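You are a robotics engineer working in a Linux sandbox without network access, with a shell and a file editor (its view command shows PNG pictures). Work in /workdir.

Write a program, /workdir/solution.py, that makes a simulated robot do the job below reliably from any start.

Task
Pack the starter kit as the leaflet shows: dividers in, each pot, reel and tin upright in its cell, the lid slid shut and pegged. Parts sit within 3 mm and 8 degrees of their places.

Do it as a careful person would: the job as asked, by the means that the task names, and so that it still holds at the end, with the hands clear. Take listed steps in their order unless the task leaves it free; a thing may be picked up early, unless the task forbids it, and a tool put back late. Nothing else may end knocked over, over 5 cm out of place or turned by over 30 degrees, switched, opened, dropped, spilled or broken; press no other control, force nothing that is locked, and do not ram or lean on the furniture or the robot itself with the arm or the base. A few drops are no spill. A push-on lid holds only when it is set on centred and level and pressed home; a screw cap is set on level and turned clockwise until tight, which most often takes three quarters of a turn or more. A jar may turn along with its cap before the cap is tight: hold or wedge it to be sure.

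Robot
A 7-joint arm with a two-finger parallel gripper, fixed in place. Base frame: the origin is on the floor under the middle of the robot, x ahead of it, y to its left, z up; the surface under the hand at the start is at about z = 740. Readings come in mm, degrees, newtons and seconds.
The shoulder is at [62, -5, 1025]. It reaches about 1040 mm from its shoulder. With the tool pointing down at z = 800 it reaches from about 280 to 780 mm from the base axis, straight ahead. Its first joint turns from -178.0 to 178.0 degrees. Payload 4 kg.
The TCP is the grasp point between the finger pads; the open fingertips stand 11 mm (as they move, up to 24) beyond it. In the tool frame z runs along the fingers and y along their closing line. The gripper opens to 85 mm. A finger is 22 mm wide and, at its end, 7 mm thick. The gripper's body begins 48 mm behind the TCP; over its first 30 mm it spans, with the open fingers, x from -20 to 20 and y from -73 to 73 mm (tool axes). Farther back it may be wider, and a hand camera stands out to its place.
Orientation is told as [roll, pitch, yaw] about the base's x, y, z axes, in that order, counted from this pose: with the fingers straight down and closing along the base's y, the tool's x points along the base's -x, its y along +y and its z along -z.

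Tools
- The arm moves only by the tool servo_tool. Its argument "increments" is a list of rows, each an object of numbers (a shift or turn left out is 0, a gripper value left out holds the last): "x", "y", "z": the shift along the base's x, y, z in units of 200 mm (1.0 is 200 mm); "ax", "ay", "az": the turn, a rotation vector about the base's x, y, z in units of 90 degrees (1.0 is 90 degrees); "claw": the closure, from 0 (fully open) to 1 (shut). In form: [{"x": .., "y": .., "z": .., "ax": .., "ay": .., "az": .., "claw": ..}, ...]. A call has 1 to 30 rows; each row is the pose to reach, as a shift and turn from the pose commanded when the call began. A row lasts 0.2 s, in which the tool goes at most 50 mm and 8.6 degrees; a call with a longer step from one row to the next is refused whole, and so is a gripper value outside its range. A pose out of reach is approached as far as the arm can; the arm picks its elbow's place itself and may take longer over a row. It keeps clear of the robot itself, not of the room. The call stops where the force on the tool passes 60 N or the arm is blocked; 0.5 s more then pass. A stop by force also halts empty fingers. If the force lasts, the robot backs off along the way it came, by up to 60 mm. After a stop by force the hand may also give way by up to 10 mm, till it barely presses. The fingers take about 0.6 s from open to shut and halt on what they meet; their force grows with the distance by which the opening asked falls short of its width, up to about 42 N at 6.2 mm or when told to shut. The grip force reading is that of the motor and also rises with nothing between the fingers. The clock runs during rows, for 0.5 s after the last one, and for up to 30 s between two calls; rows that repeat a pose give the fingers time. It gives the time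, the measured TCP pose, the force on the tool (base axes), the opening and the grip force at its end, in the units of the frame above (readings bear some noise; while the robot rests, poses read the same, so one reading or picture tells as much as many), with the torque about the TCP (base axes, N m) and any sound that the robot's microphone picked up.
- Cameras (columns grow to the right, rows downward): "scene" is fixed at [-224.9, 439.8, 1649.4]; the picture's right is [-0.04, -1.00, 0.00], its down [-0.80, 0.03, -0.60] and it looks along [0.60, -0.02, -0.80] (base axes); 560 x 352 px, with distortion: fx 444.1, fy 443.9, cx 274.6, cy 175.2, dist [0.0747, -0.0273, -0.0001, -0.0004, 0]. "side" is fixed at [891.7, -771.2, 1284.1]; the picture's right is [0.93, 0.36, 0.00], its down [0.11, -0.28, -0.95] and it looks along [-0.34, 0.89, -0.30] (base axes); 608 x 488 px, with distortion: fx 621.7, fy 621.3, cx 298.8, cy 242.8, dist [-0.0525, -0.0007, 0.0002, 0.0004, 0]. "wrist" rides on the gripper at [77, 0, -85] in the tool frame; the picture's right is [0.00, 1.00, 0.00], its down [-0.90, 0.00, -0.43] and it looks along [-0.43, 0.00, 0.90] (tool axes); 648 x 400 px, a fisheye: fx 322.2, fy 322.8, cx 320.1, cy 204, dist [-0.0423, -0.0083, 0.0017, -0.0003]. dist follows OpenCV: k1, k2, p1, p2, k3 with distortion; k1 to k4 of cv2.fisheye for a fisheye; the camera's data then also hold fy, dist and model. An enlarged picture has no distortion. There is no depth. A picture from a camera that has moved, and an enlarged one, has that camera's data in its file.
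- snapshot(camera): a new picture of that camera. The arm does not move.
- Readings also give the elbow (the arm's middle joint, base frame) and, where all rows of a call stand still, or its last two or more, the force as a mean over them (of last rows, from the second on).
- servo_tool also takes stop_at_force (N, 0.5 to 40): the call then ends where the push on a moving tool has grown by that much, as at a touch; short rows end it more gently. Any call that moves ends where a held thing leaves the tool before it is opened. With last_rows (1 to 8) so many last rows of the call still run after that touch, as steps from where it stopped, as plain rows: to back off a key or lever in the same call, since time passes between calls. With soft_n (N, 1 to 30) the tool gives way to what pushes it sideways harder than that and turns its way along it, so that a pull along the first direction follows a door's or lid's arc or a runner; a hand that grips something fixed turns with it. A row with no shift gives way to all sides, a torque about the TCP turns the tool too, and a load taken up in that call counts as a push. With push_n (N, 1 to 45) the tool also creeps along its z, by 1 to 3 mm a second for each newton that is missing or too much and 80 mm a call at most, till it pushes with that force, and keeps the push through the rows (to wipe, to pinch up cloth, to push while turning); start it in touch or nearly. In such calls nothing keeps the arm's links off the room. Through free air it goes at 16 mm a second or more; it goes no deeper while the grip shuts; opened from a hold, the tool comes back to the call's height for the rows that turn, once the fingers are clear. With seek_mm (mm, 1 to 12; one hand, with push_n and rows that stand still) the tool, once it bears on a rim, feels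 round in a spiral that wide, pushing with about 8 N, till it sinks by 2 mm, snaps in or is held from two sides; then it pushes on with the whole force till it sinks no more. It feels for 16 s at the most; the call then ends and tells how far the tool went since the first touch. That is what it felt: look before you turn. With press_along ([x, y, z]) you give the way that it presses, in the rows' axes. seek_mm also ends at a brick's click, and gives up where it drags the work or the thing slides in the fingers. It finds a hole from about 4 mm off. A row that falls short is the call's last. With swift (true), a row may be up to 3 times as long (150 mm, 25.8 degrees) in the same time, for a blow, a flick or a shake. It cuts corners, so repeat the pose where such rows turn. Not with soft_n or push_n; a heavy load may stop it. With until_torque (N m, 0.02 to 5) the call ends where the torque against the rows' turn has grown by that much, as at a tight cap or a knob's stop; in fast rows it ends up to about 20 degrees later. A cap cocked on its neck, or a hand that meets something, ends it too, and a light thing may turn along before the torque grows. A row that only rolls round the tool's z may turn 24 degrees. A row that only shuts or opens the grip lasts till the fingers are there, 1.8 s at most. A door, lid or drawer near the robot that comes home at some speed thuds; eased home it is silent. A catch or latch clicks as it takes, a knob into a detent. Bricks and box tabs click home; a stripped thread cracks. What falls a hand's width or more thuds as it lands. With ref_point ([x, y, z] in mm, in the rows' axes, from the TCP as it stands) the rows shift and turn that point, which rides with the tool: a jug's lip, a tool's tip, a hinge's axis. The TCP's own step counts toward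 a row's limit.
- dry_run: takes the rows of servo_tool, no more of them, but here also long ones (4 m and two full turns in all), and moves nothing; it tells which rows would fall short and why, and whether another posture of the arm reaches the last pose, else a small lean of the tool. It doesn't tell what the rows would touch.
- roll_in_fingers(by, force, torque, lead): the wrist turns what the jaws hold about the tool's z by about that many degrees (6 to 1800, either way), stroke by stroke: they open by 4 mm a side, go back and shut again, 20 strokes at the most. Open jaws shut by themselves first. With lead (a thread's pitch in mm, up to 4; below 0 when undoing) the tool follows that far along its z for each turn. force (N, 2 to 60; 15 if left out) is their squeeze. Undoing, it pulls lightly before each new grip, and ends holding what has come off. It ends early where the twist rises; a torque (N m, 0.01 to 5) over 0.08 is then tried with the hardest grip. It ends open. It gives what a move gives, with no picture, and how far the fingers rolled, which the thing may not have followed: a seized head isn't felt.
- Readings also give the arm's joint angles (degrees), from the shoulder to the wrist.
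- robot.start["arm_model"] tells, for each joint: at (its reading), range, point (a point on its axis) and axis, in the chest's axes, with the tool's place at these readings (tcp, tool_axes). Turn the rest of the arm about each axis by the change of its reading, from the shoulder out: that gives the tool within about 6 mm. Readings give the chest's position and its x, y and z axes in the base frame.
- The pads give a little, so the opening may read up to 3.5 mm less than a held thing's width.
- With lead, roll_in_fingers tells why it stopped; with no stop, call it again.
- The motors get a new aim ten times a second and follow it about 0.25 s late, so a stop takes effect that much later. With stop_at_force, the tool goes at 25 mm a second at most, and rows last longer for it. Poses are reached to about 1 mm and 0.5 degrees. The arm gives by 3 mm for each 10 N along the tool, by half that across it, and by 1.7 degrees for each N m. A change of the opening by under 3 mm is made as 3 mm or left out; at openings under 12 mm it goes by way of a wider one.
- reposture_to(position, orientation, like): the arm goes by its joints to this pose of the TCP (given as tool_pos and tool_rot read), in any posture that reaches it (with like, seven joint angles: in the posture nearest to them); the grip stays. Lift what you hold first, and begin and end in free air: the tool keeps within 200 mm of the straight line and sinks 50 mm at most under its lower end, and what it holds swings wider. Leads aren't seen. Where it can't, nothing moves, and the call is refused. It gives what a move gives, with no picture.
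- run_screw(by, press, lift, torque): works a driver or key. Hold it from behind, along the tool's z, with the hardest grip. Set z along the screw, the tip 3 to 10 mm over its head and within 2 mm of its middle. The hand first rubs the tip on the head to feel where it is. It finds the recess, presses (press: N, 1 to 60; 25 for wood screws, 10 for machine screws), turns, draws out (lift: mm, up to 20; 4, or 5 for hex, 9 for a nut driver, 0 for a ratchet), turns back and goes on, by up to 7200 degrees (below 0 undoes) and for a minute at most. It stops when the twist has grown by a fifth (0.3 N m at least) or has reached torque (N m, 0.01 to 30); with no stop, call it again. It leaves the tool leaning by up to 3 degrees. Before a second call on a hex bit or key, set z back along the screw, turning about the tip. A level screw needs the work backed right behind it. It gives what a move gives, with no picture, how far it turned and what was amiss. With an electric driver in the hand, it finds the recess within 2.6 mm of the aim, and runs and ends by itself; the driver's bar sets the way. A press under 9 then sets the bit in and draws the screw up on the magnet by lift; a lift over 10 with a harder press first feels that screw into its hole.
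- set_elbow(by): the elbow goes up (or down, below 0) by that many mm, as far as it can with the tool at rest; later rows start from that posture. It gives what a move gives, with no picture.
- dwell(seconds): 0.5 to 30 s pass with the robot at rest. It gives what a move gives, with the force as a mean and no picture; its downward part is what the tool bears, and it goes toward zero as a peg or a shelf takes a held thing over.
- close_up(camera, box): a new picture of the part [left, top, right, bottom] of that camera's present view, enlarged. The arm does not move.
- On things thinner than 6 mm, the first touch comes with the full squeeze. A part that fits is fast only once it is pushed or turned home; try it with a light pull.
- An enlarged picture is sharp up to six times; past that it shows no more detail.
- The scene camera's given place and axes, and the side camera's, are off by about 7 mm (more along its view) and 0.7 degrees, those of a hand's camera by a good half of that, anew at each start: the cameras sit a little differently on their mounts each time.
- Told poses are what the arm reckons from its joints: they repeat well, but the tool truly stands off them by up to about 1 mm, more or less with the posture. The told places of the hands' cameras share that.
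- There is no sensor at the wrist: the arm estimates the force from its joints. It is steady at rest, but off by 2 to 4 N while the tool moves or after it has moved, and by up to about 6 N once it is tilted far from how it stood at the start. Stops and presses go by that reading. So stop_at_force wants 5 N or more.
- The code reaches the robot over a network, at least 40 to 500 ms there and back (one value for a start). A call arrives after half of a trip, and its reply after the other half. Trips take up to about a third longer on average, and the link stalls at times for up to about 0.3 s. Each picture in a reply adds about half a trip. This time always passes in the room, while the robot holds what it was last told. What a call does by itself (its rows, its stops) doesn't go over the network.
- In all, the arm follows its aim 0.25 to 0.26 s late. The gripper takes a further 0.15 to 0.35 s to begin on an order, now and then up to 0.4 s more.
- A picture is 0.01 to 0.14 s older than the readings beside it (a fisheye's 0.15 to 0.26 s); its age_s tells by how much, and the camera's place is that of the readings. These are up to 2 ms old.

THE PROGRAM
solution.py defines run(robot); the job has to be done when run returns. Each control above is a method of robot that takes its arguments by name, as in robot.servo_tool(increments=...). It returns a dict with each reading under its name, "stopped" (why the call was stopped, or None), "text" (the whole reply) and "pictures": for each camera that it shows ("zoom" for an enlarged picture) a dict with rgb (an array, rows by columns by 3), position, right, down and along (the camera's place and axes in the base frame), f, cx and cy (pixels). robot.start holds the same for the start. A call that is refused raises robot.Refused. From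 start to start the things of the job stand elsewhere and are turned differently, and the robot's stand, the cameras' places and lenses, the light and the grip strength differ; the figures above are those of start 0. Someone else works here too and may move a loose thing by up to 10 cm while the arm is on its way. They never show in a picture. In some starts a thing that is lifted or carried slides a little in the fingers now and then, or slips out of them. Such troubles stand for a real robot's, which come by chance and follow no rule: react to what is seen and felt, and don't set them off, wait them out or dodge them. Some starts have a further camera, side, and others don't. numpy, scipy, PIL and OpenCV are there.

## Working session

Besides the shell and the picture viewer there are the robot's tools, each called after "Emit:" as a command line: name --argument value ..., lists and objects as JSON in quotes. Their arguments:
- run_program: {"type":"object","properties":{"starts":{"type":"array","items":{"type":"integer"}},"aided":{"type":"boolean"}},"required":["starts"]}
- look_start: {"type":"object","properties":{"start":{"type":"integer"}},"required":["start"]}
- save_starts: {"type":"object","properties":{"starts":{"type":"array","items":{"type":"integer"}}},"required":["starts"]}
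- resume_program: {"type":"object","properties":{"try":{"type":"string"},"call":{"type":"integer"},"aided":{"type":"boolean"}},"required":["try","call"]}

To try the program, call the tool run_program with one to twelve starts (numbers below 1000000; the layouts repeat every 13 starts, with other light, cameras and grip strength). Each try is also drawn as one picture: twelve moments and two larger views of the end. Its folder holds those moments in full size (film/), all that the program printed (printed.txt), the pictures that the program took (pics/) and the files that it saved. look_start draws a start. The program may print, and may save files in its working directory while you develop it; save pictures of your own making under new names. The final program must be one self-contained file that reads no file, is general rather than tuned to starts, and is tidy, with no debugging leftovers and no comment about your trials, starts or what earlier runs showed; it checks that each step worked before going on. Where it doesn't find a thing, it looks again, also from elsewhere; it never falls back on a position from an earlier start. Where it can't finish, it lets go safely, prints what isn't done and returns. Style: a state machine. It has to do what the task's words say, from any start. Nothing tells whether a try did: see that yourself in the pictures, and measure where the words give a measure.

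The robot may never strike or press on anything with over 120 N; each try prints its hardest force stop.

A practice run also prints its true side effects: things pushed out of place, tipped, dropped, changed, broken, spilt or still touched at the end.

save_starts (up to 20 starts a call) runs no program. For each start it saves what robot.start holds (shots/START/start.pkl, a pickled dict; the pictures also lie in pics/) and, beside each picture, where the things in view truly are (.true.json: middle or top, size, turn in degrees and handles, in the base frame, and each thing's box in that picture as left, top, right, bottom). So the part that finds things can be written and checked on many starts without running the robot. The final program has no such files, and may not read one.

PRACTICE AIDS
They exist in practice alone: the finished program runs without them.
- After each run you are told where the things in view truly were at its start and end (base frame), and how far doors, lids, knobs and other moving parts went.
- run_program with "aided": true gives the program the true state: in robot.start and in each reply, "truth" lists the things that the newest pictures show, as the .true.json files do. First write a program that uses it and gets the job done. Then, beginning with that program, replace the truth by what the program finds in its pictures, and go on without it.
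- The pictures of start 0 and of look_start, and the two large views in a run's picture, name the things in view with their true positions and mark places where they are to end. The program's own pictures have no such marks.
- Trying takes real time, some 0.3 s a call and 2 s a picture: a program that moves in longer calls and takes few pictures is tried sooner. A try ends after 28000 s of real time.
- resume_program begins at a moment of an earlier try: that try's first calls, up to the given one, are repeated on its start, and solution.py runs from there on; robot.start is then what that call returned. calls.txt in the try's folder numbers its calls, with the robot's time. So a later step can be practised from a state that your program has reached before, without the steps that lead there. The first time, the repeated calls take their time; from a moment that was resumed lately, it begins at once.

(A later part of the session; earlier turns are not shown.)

```bash
cd /workdir; cat src/d_view.py src/e_shapes.py
```

```text
# ---------------------------------------------------------------- pictures

TABLE = 740.0
CAMERA = Pose((77, 0, -85), turn(-25.5 * Y) @ turn(90 * Z))


def overshoot(beyond):
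    """Distance to a body (below 0 inside it), from the distances beyond its faces."""
    return np.linalg.norm(np.maximum(beyond, 0), axis=-1) + np.minimum(beyond.max(-1), 0)


class Solid:
    """A cuboid between two corners of a frame."""

    def __init__(self, low, high, pose=Pose()):
        self.low, self.high, self.pose = np.array(low, float), np.array(high, float), pose

    def placed(self, pose):
        return Solid(self.low, self.high, pose @ self.pose)

    def hides(self, eye, points, slack=0.3):
        """For each point: does the cuboid lie between it and the eye?"""
        into = self.pose.inv()
        eye, rays = into(eye), into(points) - into(eye)
        rays = np.where(np.abs(rays) < 1e-9, 1e-9, rays)
        a, b = (self.low + slack - eye) / rays, (self.high - slack - eye) / rays
        enter, leave = np.minimum(a, b).max(-1), np.maximum(a, b).min(-1)
        return (enter < leave) & (enter < 1) & (leave > 0)

    def distance(self, points):
        local = self.pose.inv()(points)
        return overshoot(np.maximum(self.low - local, local - self.high))

    def points(self):
        spans = [np.linspace(low, high, 2 + int((high - low) / 25)) for low, high in zip(self.low, self.high)]
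        return self.pose(list(itertools.product(*spans)))


class Column:
    """A cylinder that stands on the origin of a frame."""

    def __init__(self, radius, height, pose=Pose()):
        self.radius, self.height, self.pose = radius, height, pose

    def placed(self, pose):
        return Column(self.radius, self.height, pose @ self.pose)

    def distance(self, points):
        local = self.pose.inv()(points)
        return overshoot(np.stack([np.hypot(local[..., 0], local[..., 1]) - self.radius,
                                   np.abs(local[..., 2] - self.height / 2) - self.height / 2], -1))

    def points(self):
        return self.pose([self.radius * direction(angle) + z * Z
                          for angle in range(0, 360, 45) for z in (0, self.height)])


def finger_solids(opening):
    tip, half = tip_length(opening), opening / 2
    parts = [((-12.5, half - 1.5, tip - 39), (12.5, half + 9, tip + 1.5)),
             ((-9, half, tip - 39), (9, half + 15, tip - 3)),
             ((-10, half / 2 - 2, tip - 60), (10, half + 24, tip - 38)),
             ((-18, 0, -70), (18, max(half + 30, 60), tip - 58))]
    return [Solid(low, high, level((0, 0, 0), yaw)) for low, high in parts for yaw in (0, 180)]


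# Colours as the logarithms of red / green and blue / green, counted from grey.
GREY = np.array([0.2, 0.18])
HUES = {"table": (-0.2, -0.18), "wood": (0.3, -0.43), "brass": (0.14, -0.7), "red": (1.0, 0.0),
        "yellow": (0.13, -1.0), "green": (-0.58, -0.66), "purple": (0.3, 0.65), "pink": (0.8, 0.34),
        "blue": (-0.33, 0.62)}


def ramp(value, low, high):
    return np.clip((value - low) / (high - low), 0, 1)


def colour_masks(image):
    """For each named colour a picture of how much each pixel has it, from 0 to 1."""
    logs = np.log(cv2.GaussianBlur(image, (0, 0), 0.8) + 6 * np.exp([GREY[0], 0, GREY[1]], dtype=np.float32))
    chroma = (logs[..., ::2] - logs[..., 1:2] - GREY).astype(np.float32)
    masks = {}
    for name, hue in HUES.items():
        size = np.hypot(*hue)
        along, across = chroma @ hue / size, np.abs(chroma @ (hue[1], -hue[0])) / size
        low = 0.25 if name == "table" else 0.45
        masks[name] = (ramp(along / size, low, low + 0.2) * ramp(along / size, 2.1, 1.7)
                       * ramp(across - 0.07 * along, 0.12, 0.06))
    light = logs[..., 1] - np.median(logs[..., 1][masks["table"] >= masks["table"].max() - 0.1])
    grey = ramp(np.linalg.norm(chroma, axis=2), 0.16, 0.09)
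    around = cv2.medianBlur((40 * light + 128).clip(0, 255).astype(np.uint8), 15) / 40 - 3.2
    masks["table"] *= ramp(light, -1.5, -1.2)
    masks["other"] = 1 - masks["table"]
    masks["white"] = grey * ramp(light, -0.8, -0.4)
    masks["dark"] = ramp(light, -0.5, -0.8) * (1 - masks["table"])
    bearing = np.degrees(np.arctan2(chroma[..., 1], chroma[..., 0]))
    masks["brown"] = (ramp(np.abs(bearing + 25), 24, 16) * ramp(np.linalg.norm(chroma, axis=2), 0.07, 0.12)
                      * ramp(np.linalg.norm(chroma, axis=2), 0.7, 0.5) * ramp(light, 0.1, -0.2))
    masks["line"] = ramp(around - light, 0.08, 0.3) * ramp(around, -1.0, -0.6)
    return {name: mask.astype(np.float32) for name, mask in masks.items()}


class View:
    """An enlarged picture of the hand camera. Its colours are scaled so that the table is grey."""

    def __init__(self, picture, hand, opening):
        left, _, right = np.linalg.svd(np.c_[picture["right"], picture["down"], picture["along"]])
        self.told = self.camera = Pose(picture["position"], left @ right)
        self.focal, self.centre = picture["f"], np.array([picture["cx"], picture["cy"]])
        self.image = picture["rgb"].astype(np.float32)
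        self.masks = None
        self.fingers = [solid.placed(hand) for solid in finger_solids(opening)]

    def table_colour(self):
        pixels = self.image.reshape(-1, 3)[::7]
        green = pixels[(pixels[:, 1] > 1.08 * pixels[:, 0]) & (pixels[:, 1] > 0.95 * pixels[:, 2])
                       & (pixels[:, 1] > 60) & (pixels[:, 1] < 250)]
        return green / green[:, 1:2]

    def balance(self, table_colour):
        self.image /= table_colour.astype(np.float32)

    def mask(self, colour):
        self.masks = self.masks or colour_masks(self.image)
        return self.masks[colour]

    def correct(self, mount):
        self.camera = self.told.nudged(mount)

    def project(self, points, camera=None):
        local = (camera or self.camera).inv()(points)
        return self.centre + self.focal * local[..., :2] / np.maximum(local[..., 2:], 1e-3)

    def rays(self, pixels):
        flat = (np.asarray(pixels, float) - self.centre) / self.focal
        return unit(np.concatenate([flat, np.ones_like(flat[..., :1])], -1) @ self.camera.R.T)

    def sees(self, points, solids=(), border=3):
        pixels = self.project(points)
        seen = ((pixels > border) & (pixels < np.array(self.image.shape[1::-1]) - 1 - border)).all(-1)
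        for solid in [*self.fingers, *solids]:
            seen[seen] = ~solid.hides(self.camera.p, points[seen])
        return seen

    def cover(self, bodies, margin=0):
        """A picture that is 1 where these bodies show, and margin pixels round them."""
        mask = np.zeros(self.image.shape[:2], np.float32)
        for body in bodies:
            corners = self.project(body.points()).clip(-5000, 5000).round().astype(np.int32)
            cv2.fillConvexPoly(mask, cv2.convexHull(corners), 1)
        return cv2.dilate(mask, np.ones((2 * margin + 1,) * 2))

    def sample(self, pixels):
        grid = np.clip(pixels, -1e4, 1e4).astype(np.float32)
        return cv2.remap(self.image, grid, None, cv2.INTER_LINEAR, borderMode=cv2.BORDER_REPLICATE)


# What changes from the inner side of an edge to its outer side, as weights of red, green and blue.
ANY = (0.0, 0.0, 0.0)
DARKER = (-0.33, -0.33, -0.33)
LIGHTER = (0.33, 0.33, 0.33)
GREENER = (-1.0, 1.0, 0.0)
BLUER = (-0.7, 0.0, 0.7)


def edge(a, b, outward, change, spacing=4.0):
    """Sample points of a straight edge: rows of place, direction, outward direction and change."""
    a, b = np.array(a, float), np.array(b, float)
    count = max(3, int(np.linalg.norm(b - a) / spacing))
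    places = a + np.outer((np.arange(count) + 0.5) / count, b - a)
    return np.c_[places, np.tile([*unit(b - a), *outward, *change], (count, 1))]


def ring(centre, radius, change, count=36):
    out = np.array([direction(angle) for angle in np.arange(count) * 360 / count])
    return np.c_[centre + radius * out, np.cross(Z, out), out, np.tile(change, (count, 1))]


class Sighting:
    """The contrast across the visible edges of a shape in one view, around where they are expected."""

    def __init__(self, view, shape, pose, reach, solids=()):
        rows = shape.edges(pose.inv()(view.camera.p))
        solids = [*solids, *(solid.placed(pose) for solid in shape.solids)]
        rows = rows[view.sees(pose(rows[:, :3]), solids)]
        self.view, self.places, self.rows = view, rows[:, :3], rows
        if not len(rows):
            return
        self.pixels = view.project(pose(self.places))
        along = unit(view.project(pose(self.places + 0.1 * rows[:, 3:6])) - self.pixels)
        outward = view.project(pose(self.places + 0.1 * rows[:, 6:9])) - self.pixels
        self.normals = along[:, ::-1] * [-1, 1]
        self.normals *= np.where((self.normals * outward).sum(1) < 0, -1, 1)[:, None]
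        self.scale = view.focal / np.median(view.camera.inv()(pose(self.places))[:, 2])
        blur = float(np.clip(0.18 * self.scale, 0.8, 2.0))
        self.offsets = np.arange(-1, 1.001, 1 / np.ceil(2 * (reach * self.scale + 3 * blur)))
        self.offsets *= len(self.offsets) // 2 / 2
        across = self.pixels[:, None] + self.offsets[:, None] * self.normals[:, None]
        colours = np.mean([view.sample(across + k * blur * along[:, None]) for k in range(-2, 3)], 0)
        slope = gaussian_filter1d(colours, 2 * blur, axis=1, order=1, mode="nearest") * 7 * blur
        slope /= gaussian_filter1d(colours.mean(2), 10 * blur, axis=1, mode="nearest")[..., None] + 15
        grey = slope.mean(2, keepdims=True)
        plain = np.linalg.norm(0.3 * grey + (slope - grey), axis=2)
        change = rows[:, None, 9:]
        self.contrast = np.where(change.any(2), (slope * change).sum(2), plain)

    def shifts(self, pose, camera=None):
        """How far the samples move across their edges, in pixels, with the shape at this pose."""
        return ((self.view.project(pose(self.places), camera) - self.pixels) * self.normals).sum(1)

    def match(self, spread):
        """Per sample: the best edge's offset in pixels, and a weight from 0 (none found) to 1."""
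        c = self.contrast
        peaks = np.where((c[:, 1:-1] > c[:, :-2]) & (c[:, 1:-1] >= c[:, 2:]), c[:, 1:-1], 0).clip(0)
        near = np.exp(-0.5 * (self.offsets[1:-1] / (spread * self.scale + 0.5)) ** 2)
        best = (peaks * near).argmax(1) + 1
        index = np.arange(len(c))
        before, top, after = (c[index, best + k] for k in (-1, 0, 1))
        fine = 0.25 * (before - after) / np.minimum(before - 2 * top + after, -1e-9)
        weight = np.clip((peaks[index, best - 1] - 0.025) / 0.075, 0, 1)
        return self.offsets[best] + fine.clip(-0.5, 0.5), weight


MOUNT_PLAY = np.array([2.0, 2.0, 2.0, 0.25, 0.25, 0.25])


def flat(shift, twist=0.0):
    """The play of a thing that stays on its support: along its three axes, then about them."""
    return np.array([shift, shift, 0, 0, 0, twist], float)


def search(shape, pose, views, play, solids=()):
    """The pose within the play at which the shape's edges meet the most contrast."""
    free = np.flatnonzero(play)
    count = (41, 31, 21, 11, 7, 5)[len(free) - 1]
    grid = np.array(list(itertools.product(np.linspace(-1, 1, count), repeat=len(free))))
    score = -0.01 * (grid ** 2).sum(1)
    for view in views:
        s = Sighting(view, shape, pose, 1.5 * play[:3].max() + 1.5 * play[3:].max(), solids)
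        if len(s.places) > 3:
            slopes = np.array([s.shifts(pose.nudged(0.01 * play * np.eye(6)[axis])) for axis in free]) / 0.01
            blur = 1 + 2 * int(2 * np.abs(slopes).max(0).mean() / count)
            contrast = maximum_filter(s.contrast.clip(0, 0.1) + 0.1 * s.contrast.clip(0, 0.5), (1, blur))
            index = np.rint(2 * (grid @ slopes - s.offsets[0])).astype(int).clip(0, len(s.offsets) - 1)
            score += contrast[np.arange(len(contrast)), index].sum(1)
    six = np.zeros(6)
    six[free] = grid[score.argmax()] * play[free]
    return pose.nudged(six)


def fit(shape, start, views, play, reach=1.5, solids=(), mount=None):
    """Moves the shape within its play till its edges lie on those in the views.

    Returns the pose and the share of its edges that were found. A mount that is given is fitted too.
    """
    play = np.r_[play, MOUNT_PLAY * (mount is not None)]
    free = np.flatnonzero(play)
    stiffness = 1 / play[free] ** 2
    state = np.r_[np.zeros(6), np.zeros(6) if mount is None else mount]
    for spread in [reach / 2 ** k for k in range(6) if reach / 2 ** k > 0.6] + [0.6, 0.4]:
        sightings = [Sighting(view, shape, start.nudged(state), 2 * spread, solids) for view in views]
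        sightings = [s for s in sightings if len(s.places) > 3]
        if not sightings:
            return start, 0.0
        offsets, weights = np.hstack([s.match(spread) for s in sightings])
        scales = np.concatenate([np.full(len(s.places), s.scale) for s in sightings])

        def misses(x):
            """In mm, across the edges."""
            shifts = [s.shifts(start.nudged(x), None if mount is None else s.view.told.nudged(x[6:]))
                      for s in sightings]
            return (np.concatenate(shifts) - offsets) / scales

        if len(free):
            miss, step = misses(state), np.zeros(len(free))
            slopes = np.array([misses(state + 0.01 * np.eye(12)[axis]) - miss for axis in free]).T / 0.01
            for width in spread * np.array([2, 1, 0.7, 0.5, 0.35, 0.35]):
                weighted = slopes.T * weights / (1 + ((miss + slopes @ step) / width) ** 2) ** 2
                step = -np.linalg.solve(weighted @ slopes + np.diag(stiffness),
                                        weighted @ miss + stiffness * state[free])
            state[free] += step
        if mount is not None:
            mount[:] = state[6:]
            for view in views:
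                view.correct(mount)
    return start.nudged(state), float(np.mean(weights * (np.abs(misses(state)) < 0.3 + 0.7 / scales)))


def locate(shape, pose, views, play, solids=()):
    return fit(shape, search(shape, pose, views, play, solids), views, play, solids=solids)


# ---------------------------------------------------------------- the parts

def outline(solid, eye, change, crease=None, spacing=4.0):
    """The edges round a cuboid as seen from the eye; with crease also those within its outline."""
    rows, corners = [], np.array([solid.low, solid.high])
    for (a, b, c), high_b, high_c in itertools.product(((0, 1, 2), (1, 0, 2), (2, 0, 1)), (0, 1), (0, 1)):
        ends = corners.copy()
        ends[:, b], ends[:, c] = corners[high_b, b], corners[high_c, c]
        faces = [np.eye(3)[b] * (2 * high_b - 1), np.eye(3)[c] * (2 * high_c - 1)]
        shown = [face for face in faces if face @ (eye - ends[0]) > 0]
        hidden = [face for face in faces if face @ (eye - ends[0]) <= 0]
        gap = min(spacing, (ends[1, a] - ends[0, a]) / 5)
        if len(shown) == 1:
            rows.append(edge(*ends, hidden[0], change, gap))
        elif len(shown) == 2 and crease is not None and shown[1][2] > 0:
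            rows.append(edge(*ends, shown[0], crease, gap))
    return rows


def round_outline(radius, low, high, eye, change):
    """The outline of a cylinder about z as seen from the eye."""
    rows = []
    for z, outer in ((low, eye[2] < low), (high, eye[2] > high)):
        rim = ring(z * Z, radius, change, 48)
        facing = (rim[:, 6:9] * (eye - rim[:, :3])).sum(1) > 0
        rows.append(rim[facing != outer])
    if np.hypot(*eye[:2]) > 1.3 * radius:
        spread = np.degrees(np.arccos(radius / np.hypot(*eye[:2])))
        for out in (direction(heading(eye) + spread), direction(heading(eye) - spread)):
            rows.append(edge(radius * out + low * Z, radius * out + high * Z, out, change, 2.0))
    return rows


class Box:
    """Origin on the table under its middle; x points to the open end with the peg hole."""
    RIM, LEDGE, FLOOR = 63.0, 52.0, 8.0
    HOLE = np.array([110.5, 0.0, LEDGE])
    OUTSIDE = Solid((-121.5, -61, 0), (121.5, 61, RIM))
    solids = [Solid((-121.5, 52, 0), (95.5, 61, RIM)), Solid((-121.5, -61, 0), (95.5, -52, RIM)),
              Solid((90, 56, 0), (121.5, 61, RIM)), Solid((90, -61, 0), (121.5, -56, RIM)),
              Solid((-121.5, -61, 0), (-116.5, 61, RIM)), Solid((-121.5, -61, 0), (-112.5, 61, LEDGE)),
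              Solid((99.5, -61, 0), (121.5, 61, LEDGE))]

    @classmethod
    def edges(cls, eye):
        rows = [edge((-121.5, -58, cls.RIM), (-121.5, 58, cls.RIM), -X, GREENER if eye[0] > -121 else DARKER),
                edge((-116.5, -50, cls.RIM), (-116.5, 50, cls.RIM), X, DARKER, 8),
                edge((-112.5, -50, cls.LEDGE), (-112.5, 50, cls.LEDGE), X, DARKER),
                edge((99.5, -50, cls.LEDGE), (99.5, 50, cls.LEDGE), -X, DARKER),
                edge((121.5, -53, cls.LEDGE), (121.5, 53, cls.LEDGE), X, GREENER if eye[0] < 121 else DARKER)]
        for side in (1, -1):
            rows.append(edge((-113, side * 52, cls.RIM), (92, side * 52, cls.RIM), -side * Y, DARKER, 6))
            rows.append(edge((-118, side * 61, cls.RIM), (118, side * 61, cls.RIM), side * Y,
                             GREENER if side * eye[1] < 64 else DARKER))
            if side * eye[1] > 70:
                rows.append(edge((-118, side * 61, 0), (118, side * 61, 0), side * Y, GREENER, 8))
        return np.vstack(rows)


class Rack:
    """Origin on the table under its middle; x runs along its slots."""
    solids = [Solid((-40, -70, 0), (40, 70, 5))]
    FILLED = Solid((-54, -70, 0), (54, 70, 33))
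    slots = [Pose((0, y, 5)) for y in (-54, -18, 18, 54)]

    @classmethod
    def edges(cls, eye):
        return np.vstack(outline(cls.solids[0], eye, LIGHTER))


class Divider:
    """Origin in the middle of its lower edge; x runs along it. The long one has notches on top."""
    HEIGHT = 28.0
    centre = 14 * Z

    def __init__(self, length, notches=(), change=GREENER):
        self.length, self.notches, self.change = length, notches, change
        self.bulk = self.solids = [Solid((-length / 2, -2, 0), (length / 2, 2, self.HEIGHT))]

    def over_wood(self):
        return Divider(self.length, self.notches, ANY)

    def edges(self, eye):
        rows = np.vstack(outline(self.bulk[0], eye, self.change, self.change))
        for x in self.notches:
            rows = rows[(np.abs(rows[:, 0] - x) > 6) | (rows[:, 2] < 20)]
        return rows


class Pot:
    """A pot, reel or tin. Origin in the middle of its foot."""
    radius, waist = 19.0, 20.0
    centre = waist * Z
    solids = []

    def __init__(self, name, flanks=True):
        self.name, self.flanks, self.is_reel = name, flanks, "reel" in name
        self.colour, self.height = ("white", 38.0) if "tin" in name else (name.split()[0], 40.0)
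        self.bulk = [Column(self.radius, self.height)]

    def top_only(self):
        return Pot(self.name, False)

    def edges(self, eye):
        rounding = 0.0 if self.is_reel else 1.3
        if not self.flanks:
            return ring((self.height - rounding) * Z, self.radius, ANY, 48)
        return np.vstack(round_outline(self.radius, rounding, self.height - rounding, eye, ANY))


class Lid:
    """Origin in the middle of its underside; x points to the end with the ring."""
    NOSE, HALF_WIDTH = -119.0, 55.5
    RING = np.array([108.0, 0.0, 4.0])
    centre = 14 * Z
    solids = [Solid((-24, -6.3, 4), (24, 6.3, 22.5))]
    bulk = [Solid((NOSE, -HALF_WIDTH, 0), (-NOSE, HALF_WIDTH, 5)), Solid((-25, -7, 4), (25, 7, 24))]

    def edges(self, eye):
        rows = outline(self.solids[0], eye, GREENER) + [ring(self.RING, 7, BLUER, 16)]
        for inset, change in ((0, LIGHTER), (2.8, DARKER)):
            nose, tail, side = -113 + inset, 119 - inset, 54.5 - inset
            rows += [edge((nose, -50, 4), (nose, 50, 4), -X, change),
                     edge((tail, -50, 4), (tail, 50, 4), X, change),
                     edge((-108, side, 4), (114, side, 4), Y, change),
                     edge((-108, -side, 4), (114, -side, 4), -Y, change)]
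        return np.vstack(rows)


class Peg:
    """Origin on the tip of its shaft; z runs to its head."""
    radius, waist, height = 8.0, 22.5, 32.0
    centre = 25 * Z
    solids = []
    bulk = [Column(3, 18), Column(radius, 14, Pose(18 * Z))]

    def edges(self, eye):
        return np.vstack(round_outline(self.radius, 18, 30.8, eye, BLUER) + round_outline(3, 1.5, 17, eye, ANY))


class Part:
    """A thing to pack. home is its place in the box, pose where it was last seen (None if lost)."""

    def __init__(self, name, shape, home):
        self.name, self.shape, self.home = name, shape, home
        self.pose = self.lost_at = None
        self.packed = self.in_doubt = False
        self.shifts = 0


def kit_parts():
    """The parts and their places, in the order of the leaflet."""
    parts = [Part("long divider", Divider(211, (-54, 0, 54)), level((-6.5, 0, Box.FLOOR)))]
    parts += [Part("short divider", Divider(103), level((x, 0, Box.FLOOR), 90)) for x in (-60.5, -6.5, 47.5)]
    rows = {27: ("purple pot", "green pot", "yellow pot", "red pot"),
            -27: ("clasp tin", "blue reel", "white reel", "pink pot")}
    parts += [Part(name, Pot(name), level((x, y, Box.FLOOR)))
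              for y, names in rows.items() for x, name in zip((74.5, 20.5, -33.5, -87.5), names)]
    return parts + [Part("lid", Lid(), level((2.5, 0, Box.LEDGE))), Part("peg", Peg(), level(Box.HOLE - 14 * Z))]
```

```bash
cd /workdir; cat src/f_scene.py src/g_find.py
```

```text
# ---------------------------------------------------------------- what is known of the table

RACK = Solid((-40, -70, 0), (40, 70, 13))
PEG_BLOCK = Solid((-20, -20, 0), (20, 20, 22))
LEAFLET = [Solid((-213, -2, -3), (213, 297, 2), Pose(R=turn(63 * X))), Solid((-213, 0, 0), (213, 200, 5))]


def hand_balls(opening):
    """The hand as rows of a point in the tool frame and a radius."""
    tip, half = tip_length(opening), opening / 2
    finger = [(x, half + y, tip - z, 0) for x in (-11, 0, 11) for y in (0, 7.5) for z in (0, 12, 24, 37)]
    finger += [(x, half + 13, tip - z, 0) for x in (-7.3, 0, 7.3) for z in (6, 16, 26, 37)]
    finger += [(x, y, z, 13) for x in (-7, 7) for y, z in
               ((half + 10, tip - 50), (half / 2 + 36, tip / 2 - 52), (half / 4 + 50, -62))]
    body = [(0, 0, -z, 41) for z in (88, 120)] + [(0, 0, -z, 48) for z in (160, 200, 250, 310)]
    body += [(89, y, -95, 25) for y in (-12, 12)] + [(66, y, -150, 27) for y in (-22, 22)]
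    body += [(-41, y, -z, 20) for y in (-12, 12) for z in (90, 110)]
    return np.vstack([finger, np.array(finger) * [1, -1, 1, 1], body])


def bulk_balls(bulk, pose=Pose()):
    points = pose(np.vstack([body.points() for body in bulk]))
    return np.c_[points, np.zeros(len(points))]


def tips_above(pose, opening, z):
    """The hand's pose, raised as far as needed to keep the fingertips above z."""
    corners = [(x, y * (opening / 2 + 7.5), tip_length(opening)) for x in (-11, 11) for y in (-1, 1)]
    return pose.raised(max(0.0, z - pose(corners)[:, 2].min()))


def clearance(poses, balls, bodies):
    """For each pose, the least gap between the balls and the bodies (or the table, for all but points)."""
    points = np.array([pose(balls[:, :3]) for pose in poses])
    gaps = np.where(balls[:, 3] > 0, points[..., 2] - TABLE, np.inf)
    for body in bodies:
        gaps = np.minimum(gaps, body.distance(points))
    return (gaps - balls[:, 3]).min(1)


def bodies_of(parts):
    return [body.placed(part.pose) for part in parts if part.pose is not None for body in part.shape.bulk]


class Scene:
    """Where the things were last seen."""

    def __init__(self):
        self.parts = kit_parts()
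        self.dividers, self.pots, (self.lid, self.peg) = self.parts[:4], self.parts[4:-2], self.parts[-2:]
        self.box = self.rack = self.peg_block = self.leaflet = self.table = None

    def move_box(self, pose):
        for part in self.parts:
            if part.packed:
                part.pose = pose @ self.box.inv() @ part.pose
        self.box = pose

    def things(self, but=()):
        """The bodies of all known things but the given parts; Box stands for the box with what is packed."""
        fixtures = [([RACK], self.rack), ([PEG_BLOCK], self.peg_block), (LEAFLET, self.leaflet),
                    (Box.solids, None if Box in but else self.box)]
        return ([body.placed(pose) for bodies, pose in fixtures if pose is not None for body in bodies]
                + bodies_of(part for part in self.parts if part not in but and not (part.packed and Box in but)))

    def obstacles(self, but=()):
        return self.things(but) + ([] if self.table is None else [self.table])

    def walls(self):
        return [solid.placed(self.box) for solid in Box.solids]

    def in_box(self, point):
        return bool((np.abs(self.box.inv()(point)[:2]) < Box.OUTSIDE.high[:2]).all())

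    def ground(self, point):
        return TABLE + Box.FLOOR * self.in_box(point)

    def room(self, points, but=()):
        """For points on the table: how far it is to the nearest thing or to the table's edge."""
        gaps = self.table.margin(points)
        for body in self.obstacles(but):
            gaps = np.minimum(gaps, body.distance(points + 3 * Z))
        return gaps if Box in but else np.minimum(gaps, Box.OUTSIDE.placed(self.box).distance(points + 3 * Z))


# ---------------------------------------------------------------- finding things

def amount(views, colour, points, solids=()):
    """How much of the colour the views show at these points."""
    values = [view.mask(colour)[tuple(view.project(points[view.sees(points, solids)]).round().astype(int).T[::-1])]
              for view in views]
    return float(np.concatenate(values + [[0.0]]).mean())


def patch(x, y, weight=1.0, hole=None):
    """A piece of a template: a rectangle (ranges x and y) that adds its mean, without an inner one."""
    def inside(u, v, x, y):
        return (x[0] <= u) & (u <= x[1]) & (y[0] <= v) & (v <= y[1])
    return weight, lambda u, v: inside(u, v, x, y) & ~(inside(u, v, *hole) if hole else np.False_)


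def frame(x, y, width, weight=1.0):
    return patch((-x - width, x + width), (-y - width, y + width), weight, ((-x, x), (-y, y)))


def band(inner, outer, weight=1.0):
    return weight, lambda u, v: (inner <= np.hypot(u, v)) & (np.hypot(u, v) <= outer)


class Chart:
    """Views laid on level planes over a grid round a point, for finding things by their colours."""

    def __init__(self, views, middle, span=1300.0, cell=2.5):
        self.views, self.cell = views, cell
        steps = np.arange(-span / 2, span / 2, cell)
        self.grid = np.stack(np.meshgrid(middle[0] + steps, middle[1] + steps, [TABLE]), -1)[:, :, 0]
        self.clear = [1 - view.cover(view.fingers, 3) for view in views]
        self.inside = np.ones(self.grid.shape[:2], bool)

    def hide(self, bodies):
        """From now on leaves out the pixels that show these bodies."""
        for view, clear in zip(self.views, self.clear):
            clear *= 1 - view.cover(bodies, 3)

    def layers(self, colour, height):
        """Per view: the colour's mask on the plane at this height over the table, and where it is seen."""
        for view, clear in zip(self.views, self.clear):
            pixels = view.project(self.grid + height * Z).clip(-1e4, 1e4).astype(np.float32)
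            yield (cv2.remap(picture, pixels, None, cv2.INTER_LINEAR) for picture in (view.mask(colour) * clear, clear))

    def layer(self, colour, height):
        """The views' mean, with a share of the best one, since glare may bleach a colour in the others."""
        masks, seen = np.array([list(pair) for pair in self.layers(colour, height)]).swapaxes(0, 1)
        return (0.7 * masks.sum(0) / np.maximum(seen.sum(0), 0.5) + 0.3 * masks.max(0)) * self.inside

    def away_from(self, bodies, gap, height=3.0):
        """The cells that lie farther than the gap from all of the bodies."""
        points = self.grid[1::3, 1::3] + height * Z
        gaps = np.min([body.distance(points) for body in bodies] + [np.full(points.shape[:2], 1e3)], 0)
        return cv2.resize(gaps, self.grid.shape[1::-1]) > gap

    def find(self, layer, template, size, yaws=(0,), count=1, apart=30.0):
        """The best matches of a template of this radius, as (score, pose on the table)."""
        steps = np.arange(-int(size / self.cell), int(size / self.cell) + 1) * self.cell
        offsets = np.stack(np.meshgrid(steps, steps, [0.0]), -1)[:, :, 0]
        scores = []
        for yaw in yaws:
            u, v, _ = np.moveaxis(offsets @ turn(yaw * Z), -1, 0)
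            kernel = sum(weight * piece(u, v) / piece(u, v).sum() for weight, piece in template)
            scores.append(cv2.filter2D(layer.astype(np.float32), -1, kernel, borderType=cv2.BORDER_CONSTANT))
        best, which, found = np.max(scores, 0), np.argmax(scores, 0), []
        for _ in range(count):
            index = np.unravel_index(best.argmax(), best.shape)
            found.append((float(best[index]), level(self.grid[index], yaws[which[index]])))
            best[np.linalg.norm(self.grid - self.grid[index], axis=2) < apart] = -9
        return found


class Table:
    """The table top as far as it was seen: its outline, its bare parts and the walls behind it."""

    def __init__(self, chart, shoulder):
        self.corner, self.cell = chart.grid[0, 0], chart.cell
        bare = np.max([next(pair) for pair in chart.layers("table", 0)], 0) > 0.5
        solid = cv2.morphologyEx(bare.astype(np.uint8), cv2.MORPH_OPEN, np.ones((9, 9), np.uint8))
        _, labels, stats, _ = cv2.connectedComponentsWithStats(solid)
        areas = np.r_[0, stats[1:, cv2.CC_STAT_AREA]]
        if areas.max() * self.cell ** 2 < 300 ** 2:
            raise Trouble("the table was not found")
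        hull = cv2.convexHull(cv2.findNonZero((areas[labels] > areas.max() / 8).astype(np.uint8)))
        self.inside = cv2.fillConvexPoly(np.zeros_like(solid), hull, 1) > 0
        self.bare = cv2.morphologyEx(bare.astype(np.uint8), cv2.MORPH_CLOSE, np.ones((4, 4), np.uint8)) > 0
        corners = chart.grid[tuple(cv2.approxPolyDP(hull, 3, True)[:, 0, ::-1].T)]
        normals = unit(np.cross(Z, np.roll(corners, -1, 0) - corners))
        normals *= np.sign(((corners.mean(0) - corners) * normals).sum(1))[:, None]
        self.walls = [(corner, normal) for corner, normal in zip(corners, normals) if (shoulder - corner) @ normal > 250]
        self.margins = None

    def distance(self, points):
        """To the nearest wall."""
        return np.min([(points - corner) @ normal for corner, normal in self.walls]
                      + [np.full(points.shape[:-1], np.inf)], 0)

    def account_for(self, chart, bodies):
        """What is known to stand on the table doesn't count as clutter, nor does what it hides."""
        free = (self.bare | ~chart.away_from(bodies, 35)) & self.inside
        self.margins = self.cell * cv2.distanceTransform(free.astype(np.uint8), cv2.DIST_L2, 5)

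    def margin(self, points):
        """To the table's edge or the nearest clutter."""
        index = np.rint((points - self.corner)[..., :2] / self.cell).astype(int).clip(0, len(self.margins) - 1)
        return self.margins[index[..., 1], index[..., 0]]


def best_fit(shape, poses, views, play, solids=()):
    """Of several guesses the one that fits the views best, as (pose, share)."""
    return max((locate(shape, pose, views, play, solids) for pose in poses), key=lambda found: found[1])


def hole_depth(views, top):
    """How much darker the middle of a pot's top is than its rim: a reel has a hole there, the tin print."""
    depths = [0.0]
    for view in views:
        points = top + np.array([[shift + radius * RIM_POINTS for radius in (2.2, 14)]
                                 for shift in np.vstack([0 * Z, 1.5 * RIM_POINTS, 3 * RIM_POINTS])])
        if view.sees(points.reshape(-1, 3)).all():
            light = view.sample(view.project(points.reshape(len(points), -1, 3)))[..., 1].reshape(points.shape[:3])
            depths.append(1 - light[:, 0].max(1).min() / np.median(light[:, 1]))
    return max(depths)


def brown_share(shape, pose, views, solids=()):
    """How well a divider at this pose agrees with the views: its upper face is brown up to its ends, and no farther."""
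    up = pose.R[2]
    face = shape.centre + (2 * np.sign(up[1]) * Y if abs(up[1]) > 0.5 else 14 * np.sign(up[2]) * Z)
    along = np.arange(3, shape.length / 2 - 1, 3.0)
    beyond = shape.length / 2 + np.arange(4, 20, 3.0)
    inner, outer = (amount(views, "brown", pose(face + np.outer(np.r_[-x, x], X)), solids) for x in (along, beyond))
    return inner - outer


class Survey:
    """Finds the things on the table in a sweep of wide views, and enters them in the scene."""

    def __init__(self, scene, views, middle, shoulder):
        self.scene, self.views, self.shoulder = scene, views, shoulder
        self.chart = Chart(views, middle)
        scene.table = Table(self.chart, shoulder)
        self.chart.inside = scene.table.inside
        self.facing = heading(middle - shoulder)
        self.find_leaflet()
        self.find_box()

    def find_leaflet(self):
        template = [patch((-205, 205), (5, 60)), patch((-230, 230), (-30, -5), -1),
                    patch((-250, -225), (0, 15), -0.2), patch((225, 250), (0, 15), -0.2)]
        (score, pose), = self.chart.find(self.chart.layer("other", 0), template, 260,
                                         self.facing - np.arange(30, 151, 2.5))
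        print('leaflet %.2f' % score, pose.p, pose.yaw)  #D
        if score > 0.6:
            self.scene.leaflet = pose
        if self.scene.leaflet is not None:
            self.chart.hide([body.placed(self.scene.leaflet) for body in LEAFLET])

    def find_box(self):
        template = [frame(110, 50, 10), frame(132, 72, 15, -0.7)]
        found = self.chart.find(self.chart.layer("wood", 60), template, 175, range(0, 180, 4), 2, 150)
        guesses = [pose @ end for _, pose in found for end in ENDS]
        if self.scene.box is not None:
            guesses = [pose for pose in guesses if abs(wrap(pose.yaw - self.scene.box.yaw)) < 90] + [self.scene.box]
        pose, share = best_fit(Box, guesses, self.views, flat(10, 4))
        print('found box', [round(score, 2) for score, _ in found], '%.2f' % share, err(pose, 'kit box'))  #D
        if share < 0.3:
            raise Trouble("the box was not found")
        self.scene.move_box(pose)

    def find_parts(self):
        """Each thing that is found is hidden from the searches that follow."""
        scene, chart = self.scene, self.chart
        for part in scene.parts:
            part.pose = part.pose if part.packed else None
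        chart.hide(bodies_of(scene.pots))
        self.find_pots()
        chart.hide([Box.OUTSIDE.placed(scene.box)])
        self.find_rack()
        self.find_lid()
        self.find_peg_block()
        self.find_peg()
        scene.table.account_for(chart, [Box.OUTSIDE.placed(scene.box), *scene.things()])

    def find_pots(self):
        scene = self.scene
        for colour in ("purple", "green", "yellow", "red", "blue", "pink", "white"):
            wanted = [part for part in scene.pots if part.shape.colour == colour and not part.packed]
            layer = self.chart.layer(colour, 41) * (scene.table.distance(self.chart.grid) > 60)
            found = self.chart.find(layer, [band(0, 17), band(24, 30, -0.8)], 32, count=len(wanted))
            print('found', colour, [round(score, 2) for score, _ in found])  #D
            found = [pose.at_height(scene.ground(pose.p)) for score, pose in found if score > 0.15]
            found = [locate(wanted[0].shape.top_only(), pose, self.views, flat(7))[0] for pose in found]
            if len(found) > 1:
                print('hole', np.round([hole_depth(self.views, pose.p + 40 * Z) for pose in found], 2).tolist())  #D
                found.sort(key=lambda pose: hole_depth(self.views, pose.p + 40 * Z))
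            for part, pose in itertools.zip_longest(wanted, found):
                part.pose = pose
            self.chart.hide(bodies_of(wanted))

    def find_rack(self):
        found = self.chart.find(self.chart.layer("dark", 8), [patch((-38, 38), (-68, 68)), frame(46, 76, 10, -0.8)],
                                105, range(0, 180, 4), 2, 120)
        pose, share = best_fit(Rack, [pose for _, pose in found], self.views, flat(6, 4))
        print('found rack', [round(score, 2) for score, _ in found], '%.2f' % share, err(pose, 'divider rack'))  #D
        if share > 0.3:
            self.scene.rack = pose
            self.chart.hide([Rack.FILLED.placed(pose)])

    def find_lid(self):
        part, chart = self.scene.lid, self.chart
        if part.packed:
            return
        template = [frame(112, 50.5, 5), patch((-22, 22), (-5, 5), 0.25), frame(100, 38, 8, -0.6), frame(122, 60, 8, -0.6)]
        found = chart.find(np.maximum(chart.layer("line", 4), chart.layer("dark", 12) * 0.5),
                           template, 150, range(0, 180, 3), 3, 60)
        fits = [locate(part.shape, pose @ end, self.views, flat(7, 3)) for _, pose in found for end in ENDS]
        scores = [share + 0.5 * amount(self.views, "brass", pose(Lid.RING + 5.5 * RIM_POINTS)) for pose, share in fits]
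        pose, share = fits[np.argmax(scores)]
        print('found lid', [round(score, 2) for score, _ in found], np.round(scores, 2).tolist(), '%.2f' % share, err(pose, 'lid'), [wrap(pose.yaw - t['yaw']) for t in true('sliding')])  #D
        part.pose = pose if share > 0.35 else None
        chart.hide(bodies_of([part]))

    def find_peg_block(self):
        template = [patch((-18, 18), (-18, 18)), frame(27, 27, 8, -1.2)]
        (score, pose), = self.chart.find(self.chart.layer("dark", 20), template, 52, range(0, 90, 6))
        print('found block %.2f' % score, err(pose, 'peg block'))  #D
        if score > 0.5:
            self.scene.peg_block = pose
            self.chart.hide([PEG_BLOCK.placed(pose)])

    def find_peg(self):
        part, chart = self.scene.peg, self.chart
        if part.packed:
            return
        lone = chart.find(chart.layer("other", 9), [band(0, 6), band(17, 28, -1.5)], 30, count=6)
        found = sorted(((score + amount(self.views, "brass", pose(9 * Z + 5 * RIM_POINTS))
                         - np.linalg.norm(pose.p - self.scene.box.p) / 800, pose) for score, pose in lone),
                       key=lambda entry: -entry[0])
        print('found peg', np.round([score for score, _ in found], 2).tolist(), [found[0][1].p - t['centre'] for t in true('locking')])  #D
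        part.pose = found[0][1] @ Pose(Peg.height * Z, turn(180 * X)) if found[0][0] > 0.3 else None
```

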